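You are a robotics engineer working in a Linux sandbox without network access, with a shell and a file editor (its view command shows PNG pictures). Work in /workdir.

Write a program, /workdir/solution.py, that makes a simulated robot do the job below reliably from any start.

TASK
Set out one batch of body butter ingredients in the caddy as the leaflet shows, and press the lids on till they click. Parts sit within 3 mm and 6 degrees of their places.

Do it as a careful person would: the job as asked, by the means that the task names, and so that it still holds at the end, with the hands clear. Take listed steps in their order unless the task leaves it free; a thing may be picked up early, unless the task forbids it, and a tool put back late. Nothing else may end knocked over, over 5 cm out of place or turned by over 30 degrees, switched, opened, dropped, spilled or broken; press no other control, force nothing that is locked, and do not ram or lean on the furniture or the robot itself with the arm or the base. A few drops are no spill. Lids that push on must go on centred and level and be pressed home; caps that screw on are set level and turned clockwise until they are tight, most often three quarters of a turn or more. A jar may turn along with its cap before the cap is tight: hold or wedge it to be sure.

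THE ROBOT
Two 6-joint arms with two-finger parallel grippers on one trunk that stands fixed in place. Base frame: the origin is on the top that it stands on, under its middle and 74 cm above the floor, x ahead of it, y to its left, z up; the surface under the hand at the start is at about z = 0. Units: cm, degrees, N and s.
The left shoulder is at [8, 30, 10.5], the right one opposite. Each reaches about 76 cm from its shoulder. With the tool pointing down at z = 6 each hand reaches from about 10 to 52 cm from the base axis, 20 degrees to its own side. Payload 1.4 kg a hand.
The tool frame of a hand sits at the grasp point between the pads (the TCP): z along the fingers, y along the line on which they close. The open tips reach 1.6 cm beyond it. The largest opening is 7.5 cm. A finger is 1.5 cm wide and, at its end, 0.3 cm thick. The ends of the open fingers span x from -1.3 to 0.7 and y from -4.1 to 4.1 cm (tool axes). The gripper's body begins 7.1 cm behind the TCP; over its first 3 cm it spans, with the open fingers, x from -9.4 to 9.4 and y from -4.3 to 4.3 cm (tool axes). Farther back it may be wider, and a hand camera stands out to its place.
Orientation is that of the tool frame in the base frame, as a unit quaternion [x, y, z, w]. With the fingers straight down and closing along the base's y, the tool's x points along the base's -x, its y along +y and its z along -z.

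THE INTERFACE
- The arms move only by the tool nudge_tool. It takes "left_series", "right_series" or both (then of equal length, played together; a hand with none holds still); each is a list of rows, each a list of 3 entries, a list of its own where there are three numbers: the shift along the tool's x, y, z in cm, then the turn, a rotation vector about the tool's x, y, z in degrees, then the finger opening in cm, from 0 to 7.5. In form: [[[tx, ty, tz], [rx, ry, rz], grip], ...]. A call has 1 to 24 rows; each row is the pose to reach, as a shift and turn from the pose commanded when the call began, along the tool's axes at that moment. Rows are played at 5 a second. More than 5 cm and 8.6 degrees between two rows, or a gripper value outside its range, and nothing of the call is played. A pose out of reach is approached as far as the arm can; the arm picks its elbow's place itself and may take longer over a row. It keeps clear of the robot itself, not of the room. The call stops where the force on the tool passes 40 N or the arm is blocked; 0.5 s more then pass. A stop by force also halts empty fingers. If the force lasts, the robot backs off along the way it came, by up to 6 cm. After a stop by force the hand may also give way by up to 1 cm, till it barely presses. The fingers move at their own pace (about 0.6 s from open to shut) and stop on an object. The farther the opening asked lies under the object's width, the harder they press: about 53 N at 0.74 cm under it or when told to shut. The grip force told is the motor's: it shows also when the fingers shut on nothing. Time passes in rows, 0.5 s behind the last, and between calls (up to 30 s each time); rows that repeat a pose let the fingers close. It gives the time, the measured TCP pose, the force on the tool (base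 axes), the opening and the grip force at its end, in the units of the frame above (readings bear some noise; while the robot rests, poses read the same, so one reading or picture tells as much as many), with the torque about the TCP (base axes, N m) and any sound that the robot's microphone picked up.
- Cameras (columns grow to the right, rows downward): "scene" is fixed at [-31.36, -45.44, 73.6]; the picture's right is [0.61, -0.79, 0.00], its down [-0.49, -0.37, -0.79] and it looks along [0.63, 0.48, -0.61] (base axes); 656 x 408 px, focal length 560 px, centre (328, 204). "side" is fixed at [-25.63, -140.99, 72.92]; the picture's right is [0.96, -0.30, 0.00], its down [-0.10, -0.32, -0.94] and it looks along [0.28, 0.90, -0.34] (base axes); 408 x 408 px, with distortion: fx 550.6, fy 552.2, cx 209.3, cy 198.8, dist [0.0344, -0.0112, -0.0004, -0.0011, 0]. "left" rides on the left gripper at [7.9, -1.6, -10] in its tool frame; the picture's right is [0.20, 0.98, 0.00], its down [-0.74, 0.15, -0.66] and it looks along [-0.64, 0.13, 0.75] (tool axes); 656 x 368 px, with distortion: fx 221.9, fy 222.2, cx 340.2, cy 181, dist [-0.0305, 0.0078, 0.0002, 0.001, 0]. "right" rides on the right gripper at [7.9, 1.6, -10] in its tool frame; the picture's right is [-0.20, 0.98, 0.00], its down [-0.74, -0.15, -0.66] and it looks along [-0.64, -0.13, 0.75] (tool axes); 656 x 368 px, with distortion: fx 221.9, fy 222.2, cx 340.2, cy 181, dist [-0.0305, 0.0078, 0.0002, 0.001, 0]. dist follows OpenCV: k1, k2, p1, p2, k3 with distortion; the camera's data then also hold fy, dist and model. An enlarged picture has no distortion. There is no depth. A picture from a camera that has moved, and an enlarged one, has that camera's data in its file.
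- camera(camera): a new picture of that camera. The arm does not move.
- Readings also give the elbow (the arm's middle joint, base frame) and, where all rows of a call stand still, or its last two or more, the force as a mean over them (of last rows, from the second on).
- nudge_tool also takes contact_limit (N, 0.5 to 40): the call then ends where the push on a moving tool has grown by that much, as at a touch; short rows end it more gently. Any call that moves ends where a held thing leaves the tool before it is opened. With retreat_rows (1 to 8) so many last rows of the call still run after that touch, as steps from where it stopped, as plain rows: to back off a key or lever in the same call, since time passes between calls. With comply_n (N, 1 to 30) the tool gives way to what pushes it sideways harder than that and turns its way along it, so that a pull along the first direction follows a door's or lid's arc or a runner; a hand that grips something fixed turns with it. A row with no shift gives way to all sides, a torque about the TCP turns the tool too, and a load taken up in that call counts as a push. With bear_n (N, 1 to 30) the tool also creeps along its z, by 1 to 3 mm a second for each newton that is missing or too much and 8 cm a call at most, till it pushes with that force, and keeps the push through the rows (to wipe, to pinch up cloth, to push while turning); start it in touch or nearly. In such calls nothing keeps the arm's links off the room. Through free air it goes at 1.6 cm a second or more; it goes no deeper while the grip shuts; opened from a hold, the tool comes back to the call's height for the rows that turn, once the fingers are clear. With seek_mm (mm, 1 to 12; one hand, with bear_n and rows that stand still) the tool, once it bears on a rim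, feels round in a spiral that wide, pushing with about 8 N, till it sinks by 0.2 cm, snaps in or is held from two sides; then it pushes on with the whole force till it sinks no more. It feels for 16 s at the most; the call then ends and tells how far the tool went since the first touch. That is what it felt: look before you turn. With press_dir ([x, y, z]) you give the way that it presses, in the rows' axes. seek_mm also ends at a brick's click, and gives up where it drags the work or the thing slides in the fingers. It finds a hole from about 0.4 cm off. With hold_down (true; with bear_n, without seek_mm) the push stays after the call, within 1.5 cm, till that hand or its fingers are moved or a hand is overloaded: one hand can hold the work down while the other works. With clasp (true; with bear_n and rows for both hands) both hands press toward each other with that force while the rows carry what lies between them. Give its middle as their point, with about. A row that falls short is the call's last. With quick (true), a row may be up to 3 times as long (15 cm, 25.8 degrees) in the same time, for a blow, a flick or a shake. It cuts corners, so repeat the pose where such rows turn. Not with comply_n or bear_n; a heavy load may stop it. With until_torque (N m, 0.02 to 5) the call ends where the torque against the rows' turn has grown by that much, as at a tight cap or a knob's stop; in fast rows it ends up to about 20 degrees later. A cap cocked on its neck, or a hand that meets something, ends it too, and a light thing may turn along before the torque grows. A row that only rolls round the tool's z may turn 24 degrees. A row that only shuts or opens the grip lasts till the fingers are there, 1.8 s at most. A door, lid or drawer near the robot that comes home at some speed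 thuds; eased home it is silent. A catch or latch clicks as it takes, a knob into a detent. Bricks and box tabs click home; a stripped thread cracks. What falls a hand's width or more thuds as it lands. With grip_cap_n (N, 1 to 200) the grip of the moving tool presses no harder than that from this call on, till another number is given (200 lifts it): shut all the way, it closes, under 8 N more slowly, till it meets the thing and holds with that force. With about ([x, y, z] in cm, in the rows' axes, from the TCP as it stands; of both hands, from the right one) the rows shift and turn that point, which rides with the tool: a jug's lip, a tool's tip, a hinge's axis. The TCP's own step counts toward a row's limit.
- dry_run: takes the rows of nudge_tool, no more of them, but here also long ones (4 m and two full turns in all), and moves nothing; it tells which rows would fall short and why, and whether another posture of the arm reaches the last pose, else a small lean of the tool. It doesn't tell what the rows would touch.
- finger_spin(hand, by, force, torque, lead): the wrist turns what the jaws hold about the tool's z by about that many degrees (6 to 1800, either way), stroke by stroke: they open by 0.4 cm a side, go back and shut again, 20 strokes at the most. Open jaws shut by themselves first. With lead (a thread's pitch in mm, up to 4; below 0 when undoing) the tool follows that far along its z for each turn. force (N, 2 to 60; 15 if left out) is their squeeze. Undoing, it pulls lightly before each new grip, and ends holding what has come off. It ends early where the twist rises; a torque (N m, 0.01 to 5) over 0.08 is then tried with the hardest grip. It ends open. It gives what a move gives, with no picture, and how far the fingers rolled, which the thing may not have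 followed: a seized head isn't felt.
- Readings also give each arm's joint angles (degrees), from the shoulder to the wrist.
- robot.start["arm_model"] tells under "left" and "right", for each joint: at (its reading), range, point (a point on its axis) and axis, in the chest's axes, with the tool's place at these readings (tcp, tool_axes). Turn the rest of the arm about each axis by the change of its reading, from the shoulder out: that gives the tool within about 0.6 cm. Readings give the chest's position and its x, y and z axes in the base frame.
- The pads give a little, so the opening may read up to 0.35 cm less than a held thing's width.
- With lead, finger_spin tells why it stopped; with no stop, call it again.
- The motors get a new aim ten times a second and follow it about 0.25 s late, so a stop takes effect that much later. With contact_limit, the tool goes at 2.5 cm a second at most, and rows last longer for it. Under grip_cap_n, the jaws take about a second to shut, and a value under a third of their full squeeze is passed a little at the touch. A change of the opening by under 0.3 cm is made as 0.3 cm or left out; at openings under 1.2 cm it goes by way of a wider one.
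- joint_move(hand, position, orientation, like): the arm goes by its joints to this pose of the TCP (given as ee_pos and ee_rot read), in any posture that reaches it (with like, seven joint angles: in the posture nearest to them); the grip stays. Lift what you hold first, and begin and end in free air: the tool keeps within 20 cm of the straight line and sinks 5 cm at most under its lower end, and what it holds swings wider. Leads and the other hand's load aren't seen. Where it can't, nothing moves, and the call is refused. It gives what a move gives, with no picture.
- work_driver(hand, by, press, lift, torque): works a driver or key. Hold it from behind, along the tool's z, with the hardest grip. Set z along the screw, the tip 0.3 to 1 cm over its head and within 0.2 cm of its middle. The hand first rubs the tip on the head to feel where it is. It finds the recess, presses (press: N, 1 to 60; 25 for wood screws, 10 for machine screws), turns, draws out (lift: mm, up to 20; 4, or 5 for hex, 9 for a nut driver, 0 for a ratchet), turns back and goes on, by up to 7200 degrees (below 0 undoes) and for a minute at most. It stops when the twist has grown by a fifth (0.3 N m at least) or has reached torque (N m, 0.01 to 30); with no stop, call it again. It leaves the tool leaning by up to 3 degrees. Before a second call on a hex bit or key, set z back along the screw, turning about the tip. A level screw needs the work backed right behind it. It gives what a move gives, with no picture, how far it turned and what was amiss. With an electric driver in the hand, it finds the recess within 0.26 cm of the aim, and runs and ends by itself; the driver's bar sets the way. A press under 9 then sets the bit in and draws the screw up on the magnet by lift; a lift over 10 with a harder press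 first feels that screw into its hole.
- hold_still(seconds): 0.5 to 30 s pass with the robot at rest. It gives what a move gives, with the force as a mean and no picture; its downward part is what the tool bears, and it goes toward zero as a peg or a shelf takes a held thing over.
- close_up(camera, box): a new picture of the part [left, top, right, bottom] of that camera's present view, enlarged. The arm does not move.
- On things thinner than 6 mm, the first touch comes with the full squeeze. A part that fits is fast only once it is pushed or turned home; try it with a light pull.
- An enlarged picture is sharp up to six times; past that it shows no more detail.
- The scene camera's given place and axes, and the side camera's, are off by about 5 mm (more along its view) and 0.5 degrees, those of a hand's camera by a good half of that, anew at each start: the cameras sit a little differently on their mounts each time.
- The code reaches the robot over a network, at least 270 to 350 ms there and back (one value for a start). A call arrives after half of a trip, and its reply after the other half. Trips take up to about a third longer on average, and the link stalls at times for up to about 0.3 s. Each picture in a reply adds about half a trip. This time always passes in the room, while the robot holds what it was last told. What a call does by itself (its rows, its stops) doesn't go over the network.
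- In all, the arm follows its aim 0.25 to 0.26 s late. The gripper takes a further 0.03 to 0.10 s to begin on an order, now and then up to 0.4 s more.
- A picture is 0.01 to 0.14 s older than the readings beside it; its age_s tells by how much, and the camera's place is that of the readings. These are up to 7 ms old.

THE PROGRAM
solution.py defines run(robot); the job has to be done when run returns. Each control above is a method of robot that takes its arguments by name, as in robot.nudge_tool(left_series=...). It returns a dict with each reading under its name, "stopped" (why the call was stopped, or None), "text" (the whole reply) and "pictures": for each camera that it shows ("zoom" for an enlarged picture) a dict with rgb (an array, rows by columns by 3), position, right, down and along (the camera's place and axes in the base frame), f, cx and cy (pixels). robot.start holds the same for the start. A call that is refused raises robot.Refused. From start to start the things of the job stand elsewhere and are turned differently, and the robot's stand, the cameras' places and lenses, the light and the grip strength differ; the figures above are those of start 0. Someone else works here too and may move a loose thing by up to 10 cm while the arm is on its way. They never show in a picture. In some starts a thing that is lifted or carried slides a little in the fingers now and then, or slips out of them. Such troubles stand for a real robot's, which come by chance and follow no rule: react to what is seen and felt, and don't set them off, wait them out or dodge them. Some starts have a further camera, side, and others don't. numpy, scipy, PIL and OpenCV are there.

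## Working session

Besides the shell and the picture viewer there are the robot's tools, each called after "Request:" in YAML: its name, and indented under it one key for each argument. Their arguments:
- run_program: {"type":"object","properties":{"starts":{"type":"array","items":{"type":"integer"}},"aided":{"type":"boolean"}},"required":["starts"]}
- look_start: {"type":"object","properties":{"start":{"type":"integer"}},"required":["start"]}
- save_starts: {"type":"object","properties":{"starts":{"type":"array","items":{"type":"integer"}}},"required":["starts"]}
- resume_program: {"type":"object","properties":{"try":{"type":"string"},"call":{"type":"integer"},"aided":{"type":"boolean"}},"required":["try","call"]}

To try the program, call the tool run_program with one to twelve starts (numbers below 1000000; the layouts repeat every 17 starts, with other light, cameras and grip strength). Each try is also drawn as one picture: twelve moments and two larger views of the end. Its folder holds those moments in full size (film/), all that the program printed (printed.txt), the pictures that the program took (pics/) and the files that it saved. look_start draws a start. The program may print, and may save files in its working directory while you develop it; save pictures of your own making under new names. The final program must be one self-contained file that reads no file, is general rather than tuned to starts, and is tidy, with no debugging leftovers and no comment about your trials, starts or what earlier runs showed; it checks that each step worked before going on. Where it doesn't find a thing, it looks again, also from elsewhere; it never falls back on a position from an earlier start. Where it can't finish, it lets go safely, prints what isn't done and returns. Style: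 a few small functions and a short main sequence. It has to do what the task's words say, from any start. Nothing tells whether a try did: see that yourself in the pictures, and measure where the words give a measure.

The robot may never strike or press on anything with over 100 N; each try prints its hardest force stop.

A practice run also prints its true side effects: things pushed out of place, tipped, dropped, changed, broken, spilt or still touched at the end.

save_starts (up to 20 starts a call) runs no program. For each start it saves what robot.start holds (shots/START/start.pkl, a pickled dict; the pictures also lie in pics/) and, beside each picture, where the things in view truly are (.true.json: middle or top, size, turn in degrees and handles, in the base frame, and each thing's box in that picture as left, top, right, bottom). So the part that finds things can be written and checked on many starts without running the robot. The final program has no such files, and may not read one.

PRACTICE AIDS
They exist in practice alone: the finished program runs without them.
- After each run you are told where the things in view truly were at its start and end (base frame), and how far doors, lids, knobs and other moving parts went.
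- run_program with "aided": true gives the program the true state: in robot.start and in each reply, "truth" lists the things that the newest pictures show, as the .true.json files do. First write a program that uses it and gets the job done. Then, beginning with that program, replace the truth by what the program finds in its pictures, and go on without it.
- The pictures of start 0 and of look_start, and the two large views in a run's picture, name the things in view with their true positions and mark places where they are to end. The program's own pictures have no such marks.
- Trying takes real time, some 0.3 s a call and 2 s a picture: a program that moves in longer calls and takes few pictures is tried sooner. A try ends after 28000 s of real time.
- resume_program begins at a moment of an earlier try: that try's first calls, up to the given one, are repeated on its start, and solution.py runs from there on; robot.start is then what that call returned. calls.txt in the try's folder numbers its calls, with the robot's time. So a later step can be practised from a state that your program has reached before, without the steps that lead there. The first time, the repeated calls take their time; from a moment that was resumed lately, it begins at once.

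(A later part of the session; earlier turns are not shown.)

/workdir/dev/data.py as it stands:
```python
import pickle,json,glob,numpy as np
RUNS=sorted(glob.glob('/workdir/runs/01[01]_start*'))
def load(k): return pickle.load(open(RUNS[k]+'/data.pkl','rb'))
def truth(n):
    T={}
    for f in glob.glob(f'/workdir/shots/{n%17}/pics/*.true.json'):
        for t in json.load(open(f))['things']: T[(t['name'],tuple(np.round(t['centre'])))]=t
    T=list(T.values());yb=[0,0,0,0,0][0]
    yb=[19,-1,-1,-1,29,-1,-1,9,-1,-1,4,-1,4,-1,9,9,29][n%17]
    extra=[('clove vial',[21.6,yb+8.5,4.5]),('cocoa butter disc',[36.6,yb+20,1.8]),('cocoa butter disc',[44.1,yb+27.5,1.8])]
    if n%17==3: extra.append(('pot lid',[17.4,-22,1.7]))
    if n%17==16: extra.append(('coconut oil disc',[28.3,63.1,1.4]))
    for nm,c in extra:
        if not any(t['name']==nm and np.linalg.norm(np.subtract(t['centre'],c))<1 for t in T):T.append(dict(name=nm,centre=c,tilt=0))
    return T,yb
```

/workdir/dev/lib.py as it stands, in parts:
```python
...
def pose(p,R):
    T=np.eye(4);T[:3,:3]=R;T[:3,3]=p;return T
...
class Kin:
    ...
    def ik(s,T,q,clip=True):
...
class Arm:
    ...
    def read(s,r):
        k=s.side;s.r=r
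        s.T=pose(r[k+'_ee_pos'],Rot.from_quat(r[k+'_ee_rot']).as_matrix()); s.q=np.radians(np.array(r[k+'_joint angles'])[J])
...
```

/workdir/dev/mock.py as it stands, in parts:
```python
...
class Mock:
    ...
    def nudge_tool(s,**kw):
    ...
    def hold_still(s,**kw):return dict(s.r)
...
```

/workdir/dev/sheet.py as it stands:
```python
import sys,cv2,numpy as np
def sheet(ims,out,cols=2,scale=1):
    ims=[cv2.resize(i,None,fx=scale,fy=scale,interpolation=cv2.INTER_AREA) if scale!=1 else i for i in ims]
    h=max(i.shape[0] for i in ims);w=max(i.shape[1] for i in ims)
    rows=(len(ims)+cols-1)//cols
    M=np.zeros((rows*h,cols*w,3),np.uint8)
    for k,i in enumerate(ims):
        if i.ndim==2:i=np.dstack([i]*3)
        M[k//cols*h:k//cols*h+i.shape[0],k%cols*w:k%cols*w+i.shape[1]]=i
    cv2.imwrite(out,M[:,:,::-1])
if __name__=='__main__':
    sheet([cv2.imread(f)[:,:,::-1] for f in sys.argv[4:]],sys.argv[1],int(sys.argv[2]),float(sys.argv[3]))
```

View /workdir/v/a.png

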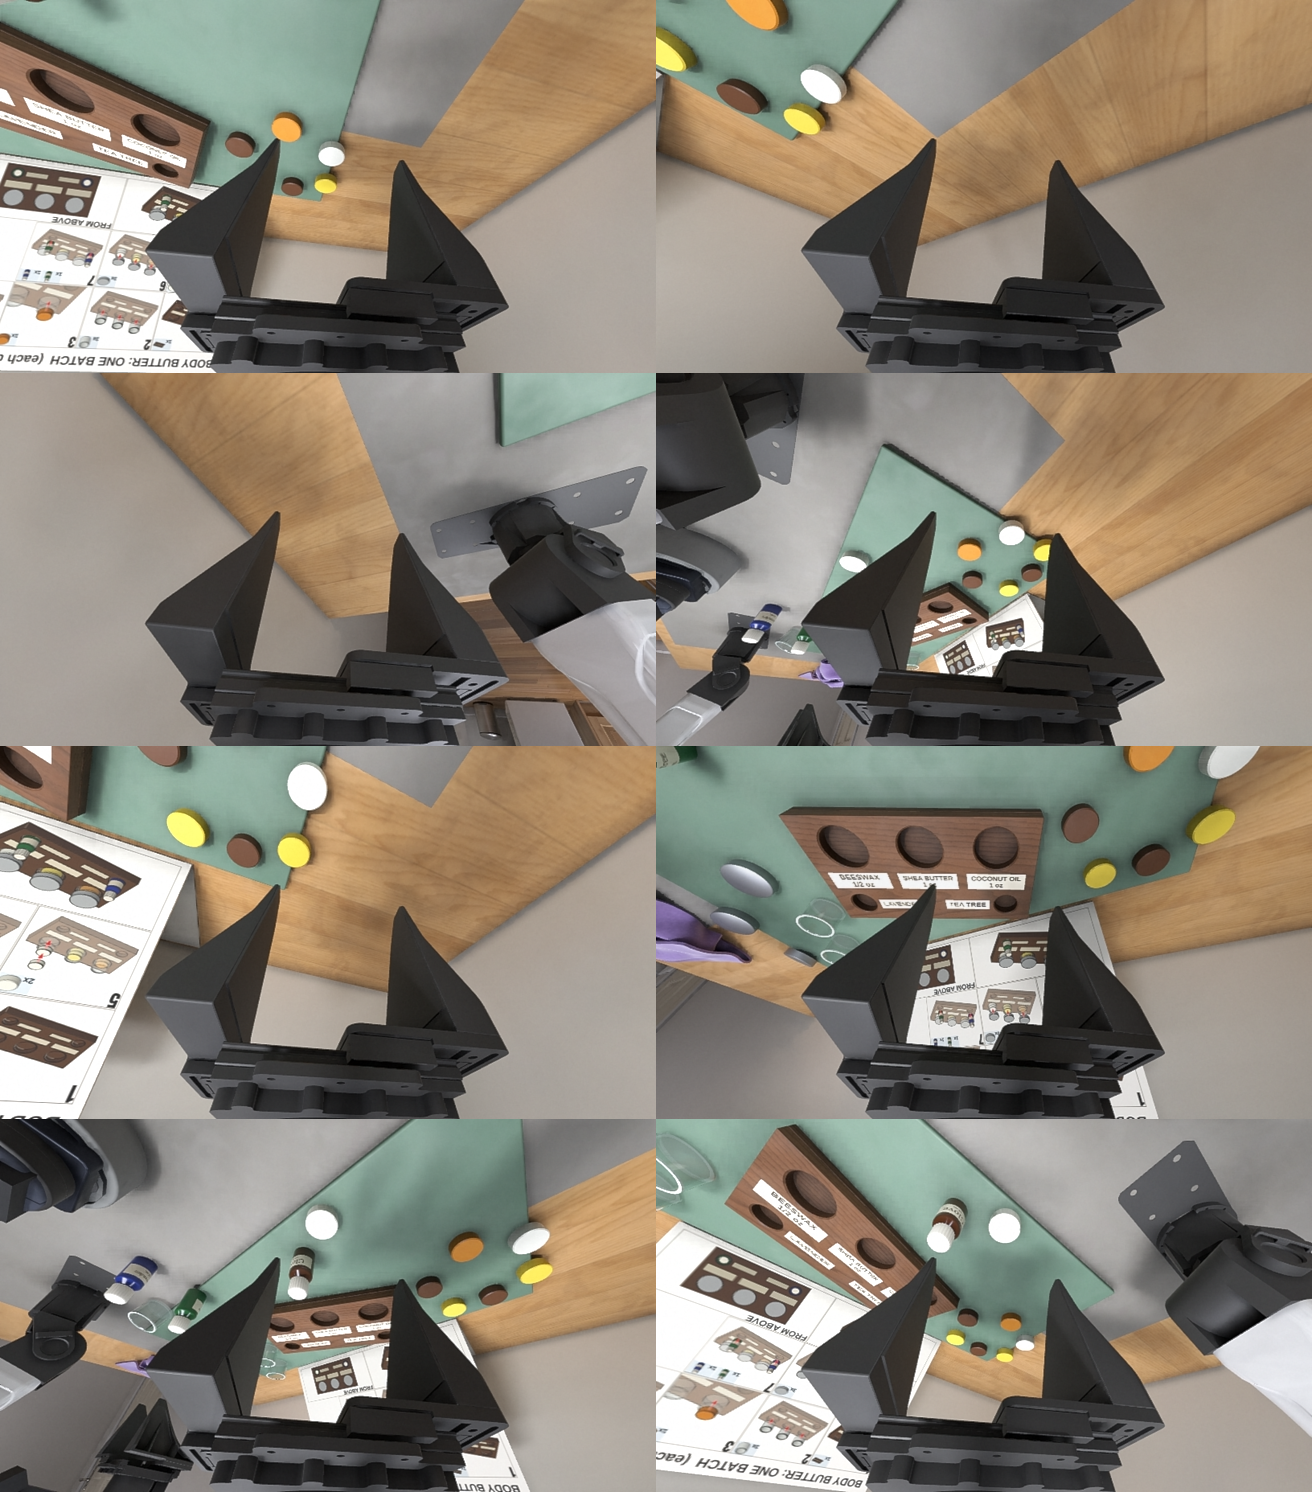

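View /workdir/v/r1.png

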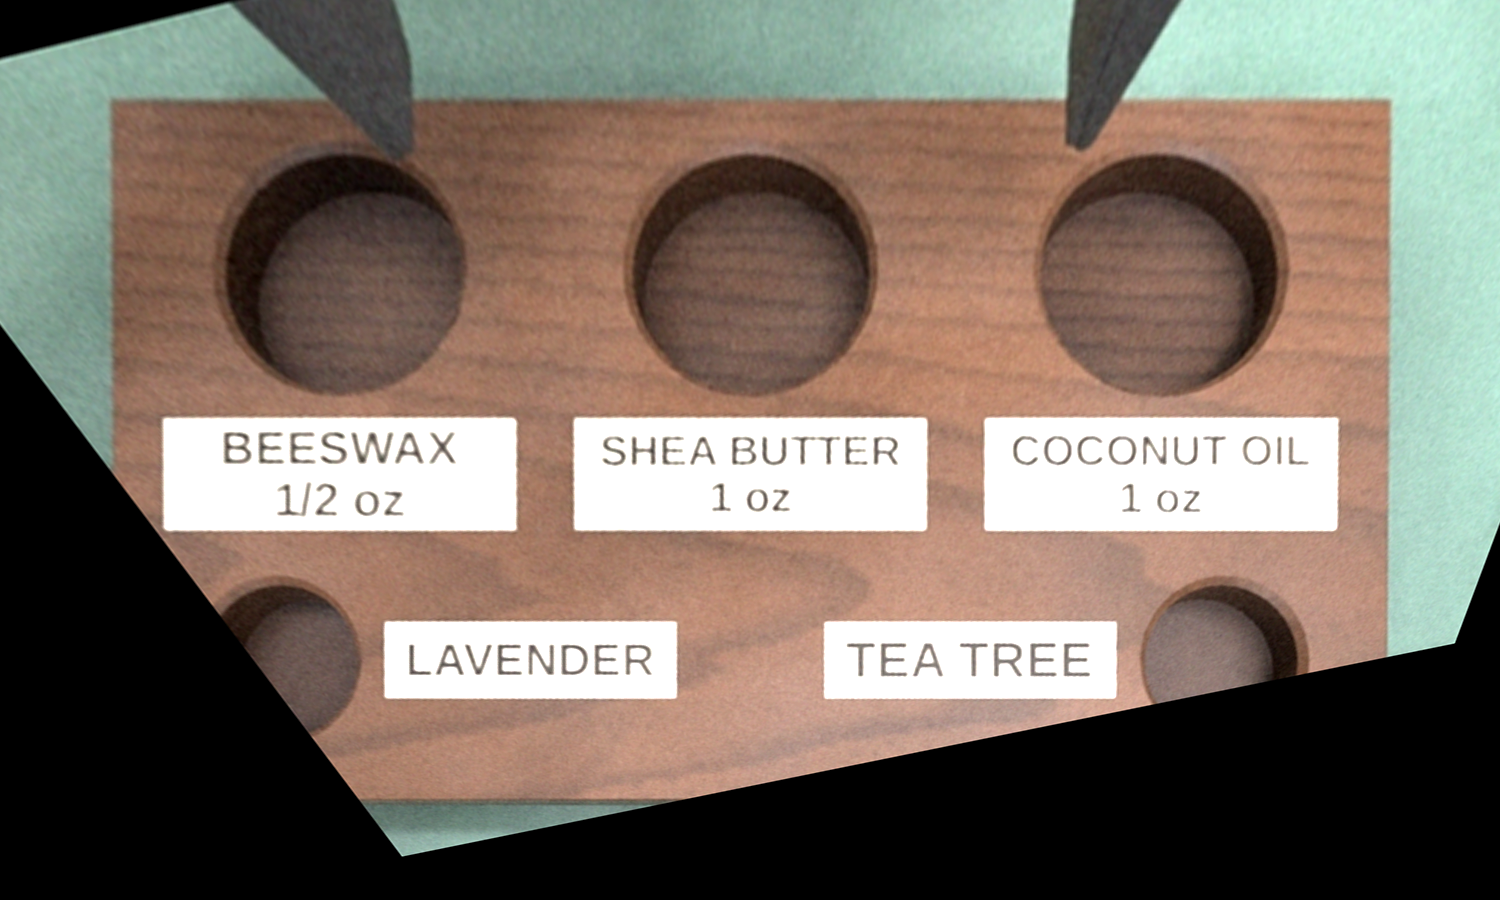

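```bash
cd /workdir/dev && python3 -c "
import cv2;print([m for m in dir(cv2) if m in('ximgproc','aruco','optflow','ccm','dnn','ml')])" ; ls ../runs/007_start0 ../runs/004_start0 ../runs/003_start0; cat > t8.py <<'E'
from vis import *
import data
np.set_printoptions(suppress=True,linewidth=200,precision=2)
for n in (0,1,2):
  D=data.load(n)
  k=Kin(D['start'],'left');print(np.degrees(k.lim).T)
  prev=None
  for l in D['log'][:10]:
    r=l['r'];T=pose(r['left_ee_pos'],Rot.from_quat(r['left_ee_rot']).as_matrix());q=np.radians(np.array(r['left_joint angles'])[J])
    qa=k.ik(T,q,False)[0];qc=k.ik(l['cmd'],q,False)[0]
    print(np.degrees(qc).round(0),np.sign((qc-prev).round(2)) if prev is not None else '',np.degrees(qa-qc),T[:3,3]-l['cmd'][:3,3],np.degrees(qa-q));prev=qc
print(D['log'][3]['r']['text'])
print(D['start']['arm_model']['left'])
E
python3 t8.py
```

```text
['aruco', 'dnn', 'ml']
../runs/003_start0:
calls.txt
film
film.png
pics
printed.txt
solution.py

../runs/004_start0:
calls.txt
data.pkl
film
film.png
pics
printed.txt
solution.py

../runs/007_start0:
calls.txt
data.pkl
film
film.png
pics
printed.txt
solution.py
[[-148.  -88.    2.  -88.    2. -118.]
 [ 173.  118.  175.   88.  178.  118.]]
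[  0. -20. 113.  78.  90.   0.]  [ 0.1   0.71 -0.4  -1.07 -0.2   0.24] [ 0.66 -0.11 -0.03] [-0.1   0.01 -0.    0.03 -0.1  -0.06]
[-40. -20. 113.  78.  90.   0.] [-1.  0.  0.  0.  0.  0.] [ 0.43 -0.11  0.52 -0.05  0.34  0.51] [-0.09 -0.16 -0.19] [ 0.03  0.09 -0.08  0.05 -0.06  0.01]
[-50. -20. 113.  80.  95.  90.] [-1.  0.  0.  1.  1.  1.] [-0.04  0.    0.26 -0.23 -0.29 -0.32] [ 0.04 -0.06 -0.1 ] [ 0.06  0.1  -0.04 -0.03  0.01  0.08]
[-22. -16. 109.  82.  87. -46.] [ 1.  1. -1.  1. -1. -1.] [-0.22 -0.1   0.4  -0.17  0.15  0.32] [-0.13  0.05 -0.14] [-0.02  0.1  -0.09  0.03 -0.05  0.15]
[-15. -15. 108.  82.  85. -80.] [ 1.  1. -1.  1. -1. -1.] [-0.27 -0.29  0.65 -0.27  0.17  0.4 ] [-0.21  0.09 -0.19] [-0.07  0.01 -0.05  0.03 -0.03 -0.  ]
[-10.  15.  78.  82.  90.   0.] [ 1.  1. -1.  0.  1.  1.] [-0.47 -0.41  0.5   0.35 -0.45 -0.69] [-0.39  0.11  0.03] [ 0.03  0.09 -0.2   0.05 -0.05 -0.09]
[35. 18. 74. 82. 90. -0.] [ 1.  1. -1.  0.  0.  0.] [ 0.16 -0.43  0.58 -0.17 -0.02 -0.14] [-0.19  0.02 -0.  ] [ 0.06  0.07 -0.22  0.13 -0.02 -0.04]
[ 50. -20. 113.  78.  90.  -0.] [ 1. -1.  1. -1.  0.  0.] [-0.19  0.65 -0.37 -0.1  -0.23 -0.37] [ 0.16 -0.16 -0.02] [ 0.01  0.05 -0.07  0.1   0.07  0.03]
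[ 55. -15. 108.  82.  95.  80.] [ 1.  1. -1.  1.  1.  1.] [-0.03 -0.44  0.7  -0.6  -0.25 -0.12] [-0.08 -0.   -0.15] [ 0.07  0.06 -0.1   0.    0.05 -0.02]
[ 60. -20. 113.  80.  86. -77.] [ 1. -1.  1. -1. -1. -1.] [-0.14  0.05 -0.01  0.09  0.22  0.57] [ 0.05  0.12 -0.01] [-0.13  0.03 -0.09 -0.05 -0.01  0.03]
[[-148.  -88.    2.  -88.    2. -118.]
 [ 173.  118.  175.   88.  178.  118.]]
[  0. -20. 113.  78.  90.   0.]  [ 0.07  0.54 -0.7   0.67 -0.11  0.08] [ 0.   -0.06  0.16] [-0.03  0.04 -0.   -0.03 -0.01 -0.02]
[-40. -20. 113.  78.  90.   0.] [-1.  0.  0.  0.  0.  0.] [-0.01 -0.04 -0.42  0.03  0.1   0.02] [0.08 0.11 0.19] [-0.01 -0.14  0.18 -0.07  0.    0.02]
[-50. -20. 113.  80.  95.  90.] [-1.  0.  0.  1.  1.  1.] [ 0.03 -0.13 -0.01 -0.41 -0.21 -0.54] [0.13 0.05 0.08] [-0.07 -0.13  0.19 -0.11 -0.01 -0.04]
[-22. -16. 109.  82.  87. -46.] [ 1.  1. -1.  1. -1. -1.] [-0.32 -0.17  0.41 -0.09  0.12 -0.03] [-0.18  0.08 -0.12] [-0.02 -0.07  0.11 -0.09  0.02 -0.  ]
[-15. -15. 108.  82.  85. -80.] [ 1.  1. -1.  1. -1. -1.] [-0.2  -0.34  0.51 -0.06  0.16  0.21] [-0.23  0.06 -0.11] [-0.1   0.06  0.01  0.04 -0.04 -0.09]
[-10.  15.  78.  82.  90.   0.] [ 1.  1. -1.  0.  1.  1.] [-0.31 -0.41  0.6  -0.33 -0.36 -0.29] [-0.12  0.06 -0.04] [-0.01 -0.01  0.1  -0.03 -0.06  0.01]
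[35. 18. 74. 82. 90.  0.] [ 1.  1. -1.  0.  0.  0.] [-0.57 -0.64  0.84 -0.42 -0.37 -0.27] [-0.    0.29 -0.  ] [ 0.03  0.06  0.04 -0.12  0.03 -0.07]
[ 50. -20. 113.  78.  90.  -0.] [ 1. -1.  1. -1.  0.  0.] [-0.23  0.36  0.01 -0.14 -0.09  0.19] [ 0.08 -0.05 -0.1 ] [-0.03  0.06  0.01 -0.04  0.01 -0.01]
[ 55. -15. 108.  82.  95.  80.] [ 1.  1. -1.  1.  1.  1.] [-0.23 -0.1   0.55 -0.27 -0.3  -0.19] [-0.05  0.07 -0.2 ] [-0.03 -0.    0.05  0.02 -0.    0.01]
[ 60. -20. 113.  80.  86. -77.] [ 1. -1.  1. -1. -1. -1.] [ 0.13  0.28 -0.3   0.14  0.34  0.57] [ 0.06 -0.    0.06] [ 0.04  0.06  0.12 -0.11  0.11 -0.06]
[[-148.  -88.    2.  -88.    2. -118.]
 [ 173.  118.  175.   88.  178.  118.]]
[  0. -20. 113.  78.  90.   0.]  [ 0.46  1.09 -0.18 -0.18 -0.06  0.36] [ 0.23 -0.19 -0.22] [-0.03 -0.01 -0.08  0.02 -0.06 -0.04]
[-40. -20. 113.  78.  90.  -0.] [-1.  0.  0.  0.  0.  0.] [-0.07  0.32 -0.29  0.21  0.2  -0.3 ] [-0.04  0.1   0.04] [ 0.03  0.12 -0.09  0.11  0.    0.  ]
[-50. -20. 113.  80.  95.  90.] [-1.  0.  0.  1.  1.  1.] [ 0.22  0.05 -0.08 -0.17 -0.3  -0.18] [ 0.18 -0.05  0.05] [-0.08  0.05  0.02  0.03 -0.1  -0.08]
[-22. -16. 109.  82.  87. -46.] [ 1.  1. -1.  1. -1. -1.] [ 0.02 -0.06  0.57 -0.1   0.35  0.41] [-0.2  -0.   -0.21] [ 0.01  0.04 -0.03  0.    0.05  0.04]
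[-15. -15. 108.  82.  85. -80.] [ 1.  1. -1.  1. -1. -1.] [-0.16 -0.17  0.16  0.18  0.25  0.34] [-0.21  0.07 -0.01] [-0.06  0.03 -0.04  0.08  0.05 -0.05]
[-10.  15.  78.  82.  90.   0.] [ 1.  1. -1.  0.  1.  1.] [-0.26 -0.81  0.61 -0.08 -0.15 -0.36] [-0.27  0.08  0.17] [-0.06 -0.01  0.01  0.02 -0.05 -0.06]
[35. 18. 74. 82. 90. -0.] [ 1.  1. -1.  0.  0.  0.] [-0.08 -0.68  0.11  0.38 -0.21  0.11] [-0.24  0.13  0.34] [-0.08  0.02  0.01 -0.02 -0.01  0.01]
[ 50. -20. 113.  78.  90.  -0.] [ 1. -1.  1. -1.  0.  0.] [-1.01  0.77 -0.9   0.67 -0.35 -0.51] [0.24 0.09 0.18] [-0.11  0.07 -0.1   0.07 -0.15 -0.11]
[ 55. -15. 108.  82.  95.  80.] [ 1.  1. -1.  1.  1.  1.] [-0.31 -0.06  0.23 -0.06 -0.22 -0.52] [-0.    0.1  -0.08] [-0.11  0.04 -0.07  0.04 -0.02 -0.02]
[ 60. -20. 113.  80.  86. -77.] [ 1. -1.  1. -1. -1. -1.] [-0.42  0.37 -0.61  0.27  0.28  0.3 ] [0.23 0.04 0.17] [-0.    0.05 -0.09  0.02  0.05  0.07]
time_s: 20.0
left_ee_pos: [22.31, 39.13, 16.02]
left_ee_rot: [0.205, 0.977, 0.005, 0.049]
left_force: [-0.8, -0.4, -0.3]
left_wrist_torque: [0.0, 0.03, 0.03]
left_opening: 7.49
left_finger_force: 0.0
left_joint angles: [-22.0, -16.1, 0.0, 109.6, 81.5, 87.3, -45.6]
left_elbow: [1.11, 27.99, 35.91]
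right_ee_pos: [23.7, -29.86, 15.74]
right_ee_rot: [-0.002, 0.997, 0.001, 0.078]
right_force: [0.4, 0.1, -0.2]
right_wrist_torque: [-0.02, 0.0, -0.02]
right_opening: 7.49
right_finger_force: 0.0
right_joint angles: [0.3, -18.8, 0.0, 111.9, 77.9, 89.9, 0.1]
right_elbow: [-0.49, -30.0, 35.51]
left joints allow a turn about the tool's z of: [70.0, -180.0]
chest position: [0.0, -0.01, 10.49]
chest axes: [[1.0, 0.0, 0.0], [0.0, 1.0, 0.0], [0.0, 0.0, 1.0]]
{'at': [0.39, 25.24, 0.0, 74.21, 81.18, 89.64, 0.52], 'range': [[-148.0, 173.0], [-88.0, 118.0], [0.0, 0.0], [2.0, 175.0], [-88.0, 88.0], [2.0, 178.0], [-118.0, 118.0]], 'point': [[6.0, 30.0, -4.09], [8.0, 29.98, 0.0], [8.0, 29.98, 0.0], [19.26, 29.91, 23.88], [44.41, 29.73, 25.78], [48.28, 29.71, 18.34], [44.29, 29.71, 14.85]], 'axis': [[0.0, 0.0, -1.0], [0.0069, 1.0, 0.0], [0.0, 0.0, 0.0], [0.0069, 1.0, 0.0], [0.0069, 1.0, 0.0], [0.9999, -0.0069, -0.011], [0.011, 0.0062, 0.9999]], 'slides': [False, False, False, False, False, False, False], 'tcp': [39.74, 29.62, 1.8], 'tool_axes': [[-0.9999, -0.0021, 0.011], [-0.0022, 1.0, -0.0061], [-0.011, -0.0062, -0.9999]]}
```

```bash
mkdir -p /workdir/dev/src && cd /workdir/dev && cat > src/a_geom.py <<'E'
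import cv2
import numpy as np
from scipy.optimize import least_squares
from scipy.spatial.transform import Rotation

UP = np.array([0.0, 0.0, 1.0])
DOWN = np.diag([-1.0, 1.0, -1.0])


def unit(v):
    return v / np.maximum(np.linalg.norm(v, axis=-1, keepdims=True), 1e-9)


def turn(vector):
    return cv2.Rodrigues(np.asarray(vector, float))[0]


def turn_of(R):
    return Rotation.from_matrix(R).as_rotvec()


def pose(place=(0, 0, 0), R=np.eye(3)):
    T = np.eye(4)
    T[:3, :3], T[:3, 3] = R, place
    return T


def carry(T, points):
    return np.asarray(points, float) @ T[:3, :3].T + T[:3, 3]


def nudged(T, x):
    """T shifted by x[:3] and turned about its own origin by x[3:], in the outer axes."""
    return pose(T[:3, 3] + x[:3], turn(x[3:6]) @ T[:3, :3])


class Chain:
    """The kinematics of one arm: a turn, three parallel bends, a sideways bend and a roll."""

    def __init__(self, start, side):
        model = start["arm_model"][side]
        points = np.array(model["point"]) + start["chest position"]
        shoulder, elbow, wrist = points[[1, 3, 4]]
        tool = pose(np.add(model["tcp"], start["chest position"]), np.array(model["tool_axes"]).T)
        cross = points[6] + np.dot(points[5] - points[6], model["axis"][6]) * np.array(model["axis"][6])
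        self.base = np.r_[points[0, :2], shoulder[2]]
        self.links = np.linalg.norm([shoulder - self.base, elbow - shoulder, wrist - elbow, cross - wrist], axis=1)
        self.crook = np.arccos(unit(elbow - shoulder) @ unit(wrist - elbow)) - np.radians(model["at"][3])
        self.cross = carry(np.linalg.inv(tool), cross) * [1, 0, 1]
        self.limits = np.radians(np.array(model["range"])[[0, 1, 3, 4, 5, 6]].T)

    def forward(self, q):
        slopes = np.array([np.pi / 2, q[1], q[1] + q[2] + self.crook, q[1] + q[2] + q[3]])
        out, up = self.links @ np.sin(slopes), self.links @ np.cos(slopes)
        R = turn(q[0] * UP) @ turn([0, slopes[3] - np.pi, 0]) @ turn([q[4] - np.pi / 2, 0, 0]) @ turn(q[5] * UP) @ DOWN
        return pose(self.base + [out * np.cos(q[0]), out * np.sin(q[0]), up] - R @ self.cross, R)

    def inverse(self, T):
        x, y, up = carry(T, self.cross) - self.base
        swing = np.arctan2(y, x)
        R = turn(-swing * UP) @ T[:3, :3] @ DOWN
        pitch, side, roll = np.arctan2(R[0, 2], R[2, 2]), -np.arcsin(R[1, 2]), np.arctan2(R[1, 0], R[1, 1])
        offset, upper, fore, last = self.links
        out, up = np.hypot(x, y) - offset + last * np.sin(pitch), up + last * np.cos(pitch)
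        bend = np.arccos(np.clip((out ** 2 + up ** 2 - upper ** 2 - fore ** 2) / (2 * upper * fore), -1, 1))
        shoulder = np.arctan2(out, up) - np.arctan2(fore * np.sin(bend), upper + fore * np.cos(bend))
        elbow = bend - self.crook
        return np.array([swing, shoulder, elbow, pitch + np.pi - shoulder - elbow, side + np.pi / 2, roll])
E
cat > t8.py <<'E'
exec(open('src/a_geom.py').read())
import data
np.set_printoptions(suppress=True,linewidth=200,precision=2)
for n in (0,4,2):
  D=data.load(n)
  for side in ('left','right'):
    k=Chain(D['start'],side);print(k.links,np.degrees(k.crook),k.cross,k.base,np.degrees(k.limits))
    for l in D['log'][1:20:5]:
      r=l['r'];T=pose(r[side+'_ee_pos'],Rotation.from_quat(r[side+'_ee_rot']).as_matrix());q=k.inverse(T)
      print(np.degrees(q),r[side+'_joint angles'],np.abs(k.forward(q)-T).max().round(6))
E
python3 t8.py | head -24
```

```text
[ 2.   26.4  25.22  7.39] -13.760547000592725 [ -4.4   -0.   -16.63] [ 5.98 30.   10.48] [[-148.  -88.    2.  -88.    2. -118.]
 [ 173.  118.  175.   88.  178.  118.]]
[ 39.57 -20.12 113.52  77.96  90.34   0.51] [-39.6, -20.2, 0.0, 113.6, 77.9, 90.4, 0.5] 0.0
[-35.17  17.57  74.59  81.83  89.98  -0.14] [35.1, 17.5, 0.0, 74.8, 81.7, 90.0, -0.1] 0.0
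[ 22.98 -24.54 117.41  78.36  89.52  -7.38] [-23.0, -24.6, 0.0, 117.5, 78.3, 89.6, -7.4] 0.0
[ 29.73 -24.91 117.55  78.37  89.85  -0.31] [-29.8, -24.9, 0.0, 117.6, 78.3, 89.9, -0.3] 0.0
[ 2.   26.4  25.22  7.4 ] -13.761810665414394 [ -4.4    0.   -16.63] [  5.98 -30.    10.48] [[-148.  -88.    2.  -88.    2. -118.]
 [ 173.  118.  175.   88.  178.  118.]]
[  0.24 -19.21 112.26  78.47  89.94  -0.58] [0.2, -19.3, 0.0, 112.3, 78.4, 90.0, 0.5] 0.0
[  0.27 -19.24 112.42  78.45  89.94  -0.61] [0.2, -19.3, 0.0, 112.5, 78.4, 90.0, 0.5] 0.0
[  0.29 -19.32 112.54  78.41  89.94  -0.52] [0.2, -19.4, 0.0, 112.6, 78.4, 90.0, 0.5] 0.0
[-49.66 -20.14 113.06  79.68  85.19 -90.14] [-49.7, -20.1, 0.0, 113.1, 79.7, 94.8, 90.1] 0.0
[ 2.   26.41 25.22  7.4 ] -13.751799345977314 [ -4.4   -0.   -16.63] [ 6.01 29.99 10.48] [[-148.  -88.    2.  -88.    2. -118.]
 [ 173.  118.  175.   88.  178.  118.]]
[ 39.96 -20.48 113.59  78.22  90.42   0.47] [-39.8, -20.5, 0.0, 113.7, 78.2, 90.4, 0.6] 0.0
[-35.06  17.09  74.97  81.69  89.54  -0.59] [35.1, 17.2, 0.0, 74.8, 81.8, 89.5, -0.5] 0.0
[ 23.2  -24.65 117.41  78.32  89.58  -7.38] [-23.0, -24.7, 0.0, 117.5, 78.2, 89.7, -7.2] 0.0
[ 29.81 -25.22 117.94  78.09  90.16  -0.05] [-29.8, -25.2, 0.0, 118.0, 78.1, 90.1, -0.1] 0.0
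[ 2.   26.4  25.22  7.39] -13.74237130485839 [ -4.4   -0.   -16.63] [  6.01 -30.01  10.48] [[-148.  -88.    2.  -88.    2. -118.]
 [ 173.  118.  175.   88.  178.  118.]]
[ -0.37 -19.86 112.99  77.81  90.3    0.46] [-0.3, -19.8, 0.0, 113.0, 77.8, 89.7, -0.4] 0.0
[ -0.39 -19.9  113.11  77.84  90.29   0.36] [-0.4, -19.8, 0.0, 113.1, 77.8, 89.7, -0.4] 0.0
[ -0.42 -19.87 113.17  77.87  90.29   0.39] [-0.4, -19.9, 0.0, 113.2, 77.8, 89.7, -0.4] 0.0
[-49.96 -19.98 113.2   79.91  85.34 -89.4 ] [-49.9, -20.0, 0.0, 113.3, 79.8, 94.7, 89.4] 0.0
```

```bash
cd /workdir/dev && cat > src/b_arm.py <<'E'
PLAY = np.radians([0.25, 0.45, 0.55, 0.25, 0.25, 0.35])  # how far a joint trails its command
OPEN = 7.5


class Arm:
    """Moves one arm. Poses are true ones: the readings, corrected by the arm's calibration."""

    def __init__(self, robot, side):
        self.robot, self.side = robot, side
        self.chain = Chain(robot.start, side)
        self.offsets, self.shift, self.mount = np.zeros(6), np.zeros(3), np.zeros(6)
        self.lag, self.grip = np.zeros(6), OPEN
        self.read(robot.start)

    def read(self, reply):
        self.reply = reply
        R = Rotation.from_quat(reply[self.side + "_ee_rot"]).as_matrix()
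        self.reading = pose(reply[self.side + "_ee_pos"], R)
        self.q = self.chain.inverse(self.reading)
        self.opening = reply[self.side + "_opening"]

    def forward(self, q):
        return pose(self.shift) @ self.chain.forward(q + self.offsets)

    def inverse(self, T):
        return self.chain.inverse(pose(-self.shift) @ T) - self.offsets

    @property
    def tool(self):
        return self.forward(self.q)

    def play(self, joints, grip=None, **options):
        """One call through these joint readings, each joint led by its play."""
        self.grip = self.grip if grip is None else grip
        origin, before = np.linalg.inv(self.chain.forward(self.q + self.lag)), self.q
        rows, lag, last = [], self.lag, self.q
        for q in joints:
            lag, last = np.clip(lag + 6 * (q - last), -PLAY, PLAY), q
            step = origin @ self.chain.forward(q + lag)
            rows.append([step[:3, 3].tolist(), np.degrees(turn_of(step[:3, :3])).tolist(), float(self.grip)])
        self.read(self.robot.nudge_tool(**{self.side + "_series": rows}, **options))
        self.lag = np.clip(lag + last - self.q, -1.5 * PLAY, 1.5 * PLAY)
        return self.reply
E
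cat > ../solution.py <<'E'
import pickle
for f in ('a_geom','b_arm'): exec(open(f'/workdir/dev/src/{f}.py').read())
def run(robot):
    A=Arm(robot,'left');rng=np.random.default_rng(0);L=[]
    cmd=A.reading.copy();T0=pose([36,30,9],turn([0,-.25,0])@DOWN)
    def send(T,n,hold):
        nonlocal cmd
        I=np.linalg.inv(cmd)@T
        rows=[[(I[:3,3]*k/n).tolist(),(np.degrees(turn_of(I[:3,:3]))*k/n).tolist(),7.5] for k in list(range(1,n+1))+[n]*hold]
        A.read(robot.nudge_tool(left_series=rows));cmd=T
        L.append(('raw',A.chain.inverse(T),A.q,hold))
    T0=pose([38,30,14],turn([0,-.25,0])@DOWN)
    send(T0,5,1)
    for i in range(40):
        s=[2,.5,.2,.1][i%4]
        T=pose(T0[:3,3]+rng.normal(size=3)*[1,1,.5],T0[:3,:3]) if i%4==0 else pose(cmd[:3,3]+rng.normal(size=3)*s,T0[:3,:3])
        send(T,3,[0,2][i//4%2])
        if i%5==0:
            A.read(robot.hold_still(seconds=1));L.append(('still',A.chain.inverse(T),A.q,0))
    for i in range(12):
        T=pose(T0[:3,3]+rng.normal(size=3)*[1,1,.5],T0[:3,:3]);q=A.inverse(T)
        for k in range(4):
            q0=A.q;A.play([q0+(q-q0)*u for u in (.5,1,1)]);L.append(('comp',q,A.q,k,A.tool[:3,3]-T[:3,3]))
    pickle.dump(L,open('data.pkl','wb'))
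E
python3 mock.py 0
```

```text
ok 150.99999999999974
```

Request:
run_program:
  starts: [1,18]

```text
start 1: the program ran to its end; ended at 155 s after 97 calls; force stops 0; side effects: none; picture: runs/012_start1/film.png
truly, at the start (base frame, cm): ingredient caddy middle [35.6, -1.0, 2.3], turned -90.0 degrees; small glass pot middle [42.6, -20.5, 2.9], turned -90.0 degrees; small glass pot middle [33.6, -20.5, 2.9], turned -90.0 degrees; small glass pot middle [15.7, -22.5, 2.7], turned 86.0 degrees; beeswax disc middle [29.0, 16.2, 1.8], turned -139.0 degrees; shea butter disc middle [44.1, 19.0, 1.8], turned -90.0 degrees; shea butter disc middle [29.1, 26.5, 1.8], turned -90.0 degrees; coconut oil disc middle [15.4, 18.6, 1.4], turned -114.0 degrees; coconut oil disc middle [36.7, 28.1, 1.8], turned 22.0 degrees; lavender vial middle [17.2, -12.8, 4.5], turned -122.0 degrees; tea tree vial middle [25.3, 0.0, 4.5], turned 124.0 degrees; pot lid middle [49.0, -31.0, 1.5], turned 13.0 degrees; pot lid middle [39.3, -31.1, 1.7], turned -58.0 degrees; pot lid middle [24.5, -31.2, 1.7], turned -111.0 degrees; cocoa butter disc middle [44.1, 26.5, 1.8], turned -90.0 degrees; cocoa butter disc middle [36.6, 19.0, 1.8], turned -90.0 degrees
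truly, at the end (base frame, cm): ingredient caddy middle [35.6, -1.0, 2.3], turned -90.0 degrees; small glass pot middle [42.6, -20.5, 2.9], turned -90.0 degrees; small glass pot middle [33.6, -20.5, 2.9], turned -90.0 degrees; small glass pot middle [15.7, -22.5, 2.7], turned 86.0 degrees; beeswax disc middle [29.0, 16.2, 1.8], turned -139.0 degrees; shea butter disc middle [44.1, 19.0, 1.8], turned -90.0 degrees; shea butter disc middle [29.1, 26.5, 1.8], turned -90.0 degrees; coconut oil disc middle [15.4, 18.6, 1.4], turned -114.0 degrees; coconut oil disc middle [36.7, 28.1, 1.8], turned 22.0 degrees; lavender vial middle [17.2, -12.8, 4.5], turned -122.0 degrees; tea tree vial middle [25.3, 0.0, 4.5], turned 124.0 degrees; pot lid middle [49.0, -31.0, 1.5], turned 13.0 degrees; pot lid middle [39.3, -31.1, 1.7], turned -58.0 degrees; pot lid middle [24.5, -31.2, 1.7], turned -111.0 degrees; cocoa butter disc middle [44.1, 26.5, 1.8], turned -90.0 degrees; cocoa butter disc middle [36.6, 19.0, 1.8], turned -90.0 degrees

start 18: the program ran to its end; ended at 154 s after 97 calls; force stops 0; side effects: none; picture: runs/012_start18/film.png
truly, at the start (base frame, cm): ingredient caddy middle [35.6, -1.0, 2.3], turned -90.0 degrees; small glass pot middle [42.6, -20.5, 2.9], turned -90.0 degrees; small glass pot middle [33.6, -20.5, 2.9], turned -90.0 degrees; beeswax disc middle [29.0, 16.2, 1.8], turned -139.0 degrees; shea butter disc middle [44.1, 19.0, 1.8], turned -90.0 degrees; shea butter disc middle [29.1, 26.5, 1.8], turned -90.0 degrees; coconut oil disc middle [15.4, 18.6, 1.4], turned -114.0 degrees; coconut oil disc middle [36.7, 28.1, 1.8], turned 22.0 degrees; lavender vial middle [17.2, -12.8, 4.5], turned -122.0 degrees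; tea tree vial middle [25.3, 0.0, 4.5], turned 124.0 degrees; pot lid middle [49.0, -31.0, 1.5], turned 13.0 degrees; pot lid middle [39.3, -31.1, 1.7], turned -58.0 degrees; pot lid middle [24.5, -31.2, 1.7], turned -111.0 degrees; cocoa butter disc middle [44.1, 26.5, 1.8], turned -90.0 degrees; cocoa butter disc middle [36.6, 19.0, 1.8], turned -90.0 degrees; guest towel middle [29.6, -50.3, 1.9], its own corners [[24.0, -39.4, 0.3], [22.4, -53.2, 1.9], [18.6, -61.2, 0.7], [31.4, -40.6, 5.0]], 33% lying open
truly, at the end (base frame, cm): ingredient caddy middle [35.6, -1.0, 2.3], turned -90.0 degrees; small glass pot middle [42.6, -20.5, 2.9], turned -90.0 degrees; small glass pot middle [33.6, -20.5, 2.9], turned -90.0 degrees; beeswax disc middle [29.0, 16.2, 1.8], turned -139.0 degrees; shea butter disc middle [44.1, 19.0, 1.8], turned -90.0 degrees; shea butter disc middle [29.1, 26.5, 1.8], turned -90.0 degrees; coconut oil disc middle [15.4, 18.6, 1.4], turned -114.0 degrees; coconut oil disc middle [36.7, 28.1, 1.8], turned 22.0 degrees; lavender vial middle [17.2, -12.8, 4.5], turned -122.0 degrees; tea tree vial middle [25.3, 0.0, 4.5], turned 124.0 degrees; pot lid middle [49.0, -31.0, 1.5], turned 13.0 degrees; pot lid middle [39.3, -31.1, 1.7], turned -58.0 degrees; pot lid middle [24.5, -31.2, 1.7], turned -111.0 degrees; cocoa butter disc middle [44.1, 26.5, 1.8], turned -90.0 degrees; cocoa butter disc middle [36.6, 19.0, 1.8], turned -90.0 degrees; guest towel middle [29.6, -50.3, 1.9], its own corners [[24.0, -39.4, 0.3], [22.4, -53.2, 1.9], [18.6, -61.2, 0.7], [31.4, -40.6, 5.0]], 33% lying open
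```

```bash
cd /workdir/dev && cat > t8.py <<'E'
import pickle,numpy as np,sys
np.set_printoptions(suppress=True,linewidth=200,precision=2)
L=pickle.load(open(sys.argv[1]+'/data.pkl','rb'))
pc=pq=None
for l in L[:34]:
    if pc is not None: print(l[0],l[3],'dc',np.degrees(l[1]-pc),'dq',np.degrees(l[2]-pq),'lag',np.degrees(l[1]-l[2]))
    pc,pq=l[1],l[2]
for l in L[-48:-16]: print(l[3],np.degrees(l[2]-l[1]),l[4])
E
python3 t8.py ../runs/012_start1
```

```text
raw 0 dc [-0.23  0.33 -1.1   0.77  0.06  0.23] dq [ 0.01 -0.08 -0.31  0.16 -0.11  0.01] lag [-0.15 -0.36 -0.19  0.01  0.35 -0.12]
still 0 dc [0. 0. 0. 0. 0. 0.] dq [-0.08  0.02 -0.05  0.03  0.13  0.06] lag [-0.07 -0.39 -0.14 -0.01  0.22 -0.19]
raw 0 dc [-0.47  0.15 -0.59  0.43  0.12  0.46] dq [-0.4   0.04 -0.52  0.36 -0.05  0.17] lag [-0.15 -0.27 -0.21  0.06  0.38  0.1 ]
raw 0 dc [ 0.34  0.55 -0.3  -0.25 -0.08 -0.33] dq [ 0.18 -0.14 -0.07 -0.14  0.09 -0.07] lag [ 0.01  0.41 -0.45 -0.04  0.21 -0.16]
raw 0 dc [-0.11 -0.28  0.31 -0.03  0.03  0.11] dq [-0.02  0.   -0.03  0.02  0.    0.02] lag [-0.08  0.13 -0.11 -0.09  0.23 -0.07]
raw 2 dc [ 0.06 -5.9   8.65 -2.75 -0.01 -0.06] dq [ 0.   -5.03  7.9  -2.18 -0.01 -0.  ] lag [-0.03 -0.74  0.64 -0.67  0.23 -0.12]
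raw 2 dc [-0.53 -0.8   1.18 -0.38  0.13  0.52] dq [-0.28 -0.8   1.05 -0.36 -0.06  0.17] lag [-0.28 -0.73  0.77 -0.69  0.42  0.23]
still 0 dc [0. 0. 0. 0. 0. 0.] dq [-0.   -0.02  0.05 -0.02  0.    0.  ] lag [-0.28 -0.71  0.72 -0.66  0.42  0.23]
raw 2 dc [ 0.41  0.17 -0.12 -0.06 -0.1  -0.39] dq [ 0.12  0.04  0.1  -0.13  0.1  -0.01] lag [ 0.01 -0.58  0.51 -0.59  0.22 -0.15]
raw 2 dc [-0.13  0.3  -0.39  0.09  0.03  0.12] dq [-0.04 -0.    0.02 -0.02  0.01  0.04] lag [-0.08 -0.28  0.1  -0.48  0.24 -0.06]
raw 0 dc [ 0.84  7.42 -9.02  1.6  -0.21 -0.81] dq [ 0.74  6.81 -8.58  0.96 -0.18 -0.72] lag [ 0.02  0.33 -0.34  0.17  0.21 -0.16]
raw 0 dc [-0.4  -1.    0.91  0.1   0.1   0.39] dq [-0.27 -0.04 -0.03  0.18  0.05  0.15] lag [-0.11 -0.63  0.59  0.08  0.26  0.08]
raw 0 dc [-0.08 -0.45  0.58 -0.13  0.02  0.07] dq [ 0.08 -0.22  0.56 -0.11 -0.01  0.04] lag [-0.27 -0.86  0.62  0.06  0.28  0.12]
still 0 dc [0. 0. 0. 0. 0. 0.] dq [-0.08 -0.02  0.    0.02  0.   -0.04] lag [-0.19 -0.84  0.61  0.04  0.27  0.15]
raw 0 dc [ 0.04  0.12 -0.22  0.1  -0.01 -0.04] dq [-0.05 -0.02 -0.02  0.04  0.01  0.05] lag [-0.1  -0.7   0.42  0.09  0.25  0.06]
raw 2 dc [ 0.04 -1.99  0.75  1.24 -0.01 -0.04] dq [ 0.07 -1.76  0.5   1.15 -0.02 -0.06] lag [-0.13 -0.93  0.67  0.19  0.26  0.09]
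raw 2 dc [-1.11  1.83 -3.77  1.95  0.27  1.08] dq [-0.96  0.62 -2.69  1.96  0.11  0.83] lag [-0.27  0.29 -0.42  0.18  0.42  0.34]
raw 2 dc [ 0.29  0.6  -0.81  0.2  -0.07 -0.28] dq [ 0.03  0.47 -0.78  0.19  0.01  0.08] lag [-0.02  0.42 -0.44  0.19  0.34 -0.02]
raw 2 dc [ 0.26 -0.02 -0.42  0.44 -0.06 -0.25] dq [ 0.19  0.13 -0.33  0.32 -0.03 -0.07] lag [ 0.05  0.27 -0.53  0.31  0.31 -0.2 ]
still 0 dc [0. 0. 0. 0. 0. 0.] dq [ 0.    0.   -0.03  0.02  0.    0.  ] lag [ 0.05  0.26 -0.51  0.29  0.31 -0.2 ]
raw 0 dc [ 3.02  3.06 -0.8  -2.25 -0.75 -2.93] dq [ 2.78  2.95 -0.75 -1.5  -0.09 -2.65] lag [ 0.3   0.37 -0.56 -0.46 -0.35 -0.48]
raw 0 dc [ 0.04 -1.29  0.78  0.51 -0.01 -0.03] dq [ 0.19 -0.05 -0.05 -0.01 -0.05 -0.18] lag [ 0.14 -0.87  0.28  0.06 -0.31 -0.34]
raw 0 dc [ 0.15 -0.55  0.45  0.1  -0.04 -0.15] dq [ 0.13 -0.69  0.29  0.04 -0.06 -0.24] lag [ 0.17 -0.73  0.43  0.12 -0.29 -0.25]
raw 0 dc [-0.21  0.13 -0.   -0.13  0.05  0.2 ] dq [-0.05 -0.    0.   -0.    0.01  0.05] lag [ 0.01 -0.6   0.43 -0.01 -0.25 -0.1 ]
raw 2 dc [-4.31 -3.14  2.8   0.34  1.07  4.18] dq [-4.01 -3.01  2.7   0.19  0.39  3.74] lag [-0.29 -0.73  0.52  0.15  0.43  0.35]
still 0 dc [0. 0. 0. 0. 0. 0.] dq [-0.02 -0.02  0.02 -0.    0.    0.02] lag [-0.27 -0.7   0.49  0.15  0.42  0.33]
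raw 2 dc [ 0.28 -0.59  0.94 -0.36 -0.07 -0.27] dq [ 0.11 -0.5   0.92  0.05 -0.04 -0.1 ] lag [-0.1  -0.79  0.52 -0.26  0.39  0.16]
raw 2 dc [ 0.49  0.71 -1.07  0.36 -0.12 -0.48] dq [ 0.15  0.02 -0.09  0.07  0.1   0.06] lag [ 0.24 -0.11 -0.46  0.03  0.17 -0.38]
raw 2 dc [-0.   -0.47  0.37  0.1   0.    0.  ] dq [ 0.07  0.   -0.05  0.05 -0.02 -0.07] lag [ 0.17 -0.58 -0.04  0.08  0.19 -0.31]
raw 0 dc [ 0.27  3.52 -3.95  0.43 -0.07 -0.26] dq [ 0.27  2.68 -3.76  0.49 -0.05 -0.26] lag [ 0.18  0.26 -0.24  0.02  0.17 -0.31]
raw 0 dc [-0.61 -1.33  0.48  0.86  0.15  0.59] dq [-0.33 -0.02 -0.21  0.92  0.04  0.1 ] lag [-0.1  -1.06  0.44 -0.03  0.28  0.17]
still 0 dc [0. 0. 0. 0. 0. 0.] dq [ 0.03 -0.11  0.13 -0.14 -0.   -0.03] lag [-0.13 -0.95  0.31  0.11  0.29  0.21]
raw 0 dc [ 0.71  0.01 -0.1   0.08 -0.17 -0.68] dq [ 0.35 -0.1  -0.06  0.17 -0.05 -0.11] lag [ 0.23 -0.83  0.27  0.02  0.17 -0.37]
0 [ 0.11  0.31 -0.73  0.38 -0.06 -0.33] [0.14 0.08 0.16]
1 [-0.16  0.28 -0.74  0.42 -0.   -0.19] [ 0.13 -0.07  0.18]
2 [ 0.11  0.16 -0.01  0.16 -0.02 -0.11] [-0.06  0.07 -0.09]
3 [-0.11  0.12  0.2  -0.01  0.03  0.11] [-0.07 -0.06 -0.16]
0 [ 0.03  0.31  0.04  0.08 -0.22  0.11] [-0.03 -0.05 -0.18]
1 [-0.08  0.05  0.1   0.03 -0.01 -0.15] [-0.05 -0.03 -0.08]
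2 [ 0.18  0.1  -0.24 -0.01  0.11  0.16] [0.11 0.12 0.06]
3 [-0.13 -0.06  0.02 -0.23  0.02  0.01] [ 0.09 -0.06  0.02]
0 [-0.02  0.   -0.26  0.22 -0.04 -0.32] [0.01 0.   0.11]
1 [ 0.2  -0.03  0.38 -0.28 -0.13  0.05] [-0.04  0.06 -0.16]
2 [-0.2  -0.09  0.01 -0.07  0.15  0.07] [ 0.02 -0.07  0.04]
3 [ 0.07 -0.11  0.03 -0.07 -0.    0.05] [0.01 0.03 0.04]
0 [ 0.02 -0.22  0.21 -0.38 -0.25 -0.22] [ 0.06 -0.05  0.03]
1 [-0.03 -0.23  0.2  -0.12  0.13  0.01] [-0.04  0.02  0.03]
2 [ 0.09  0.03 -0.16  0.2  -0.25 -0.06] [-0.02 -0.02  0.06]
3 [-0.03 -0.09  0.46 -0.18  0.1  -0.09] [-0.11  0.02 -0.16]
0 [ 0.11 -0.02 -0.2   0.29  0.09 -0.12] [-0.05  0.1   0.1 ]
1 [-0.2   0.02  0.63  0.    0.16 -0.05] [-0.25 -0.07 -0.3 ]
2 [ 0.08  0.29 -0.32  0.21  0.03  0.26] [ 0.05  0.04 -0.01]
3 [-0.1   0.13 -0.06  0.12 -0.11 -0.11] [-0.02 -0.08 -0.04]
0 [ 0.13 -0.43  0.32 -0.27  0.18 -0.15] [-0.04  0.14  0.09]
1 [-0.12  0.05 -0.24  0.26  0.02 -0.  ] [-0.01 -0.06  0.07]
2 [ 0.16 -0.15  0.41 -0.19 -0.01  0.08] [-0.09  0.08 -0.11]
3 [-0.13  0.07  0.12  0.13  0.   -0.22] [-0.09 -0.06 -0.1 ]
0 [0.17 0.05 0.14 0.47 0.03 0.17] [-0.25  0.07 -0.1 ]
1 [-0.08 -0.02  0.15 -0.05 -0.09  0.1 ] [-0.03 -0.08 -0.06]
2 [ 0.16  0.11 -0.18  0.02  0.29 -0.31] [0.07 0.19 0.03]
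3 [ 0.03 -0.18  0.47 -0.11  0.1  -0.16] [-0.15  0.05 -0.13]
0 [-0.01  0.1  -0.24 -0.02  0.11 -0.  ] [0.11 0.03 0.06]
1 [ 0.04  0.11  0.04  0.03 -0.25 -0.12] [-0.02 -0.04 -0.08]
2 [-0.11  0.06  0.15 -0.02 -0.   -0.12] [-0.04 -0.05 -0.1 ]
3 [ 0.2   0.1  -0.27  0.13  0.09  0.02] [0.06 0.14 0.07]
```

```bash
cd /workdir/dev && cat > t8.py <<'E'
import pickle,numpy as np,sys
from scipy.optimize import least_squares
np.set_printoptions(suppress=True,linewidth=200,precision=2)
import matplotlib
E
python3 t8.py 2>&1 | tail -1; cat > t8.py <<'E'
import pickle,numpy as np,sys
from scipy.optimize import least_squares
np.set_printoptions(suppress=True,linewidth=200,precision=2)
for d in ('012_start1','012_start18'):
    L=[l for l in pickle.load(open(f'../runs/{d}/data.pkl','rb')) if l[0]=='raw']
    C=np.degrees([l[1] for l in L]);Q=np.degrees([l[2] for l in L]);lag=C-Q;dC=np.diff(C,axis=0)
    for j in range(6):
        def res(p): return np.clip(lag[:-1,j]+p[2]*dC[:,j],p[0]-p[1],p[0]+p[1])-lag[1:,j]
        r=least_squares(res,[0,.3,.7]);print(d,j,r.x,r.fun.std().round(2))
E
python3 t8.py
```

```text
ModuleNotFoundError: No module named 'matplotlib'
012_start1 0 [-0.04  0.21  0.54] 0.07
012_start1 1 [-0.25  0.56  1.02] 0.08
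012_start1 2 [0.09 0.47 1.07] 0.1
012_start1 3 [-0.21  0.34  0.84] 0.09
012_start1 4 [0.05 0.36 0.88] 0.05
012_start1 5 [-0.03  0.31  0.87] 0.07
012_start18 0 [0.02 0.25 0.63] 0.05
012_start18 1 [-0.1   0.59  1.06] 0.06
012_start18 2 [-0.07  0.54  1.09] 0.08
012_start18 3 [-0.03  0.38  0.91] 0.07
012_start18 4 [-0.13  0.31  0.88] 0.06
012_start18 5 [-0.25  0.33  0.79] 0.06
```

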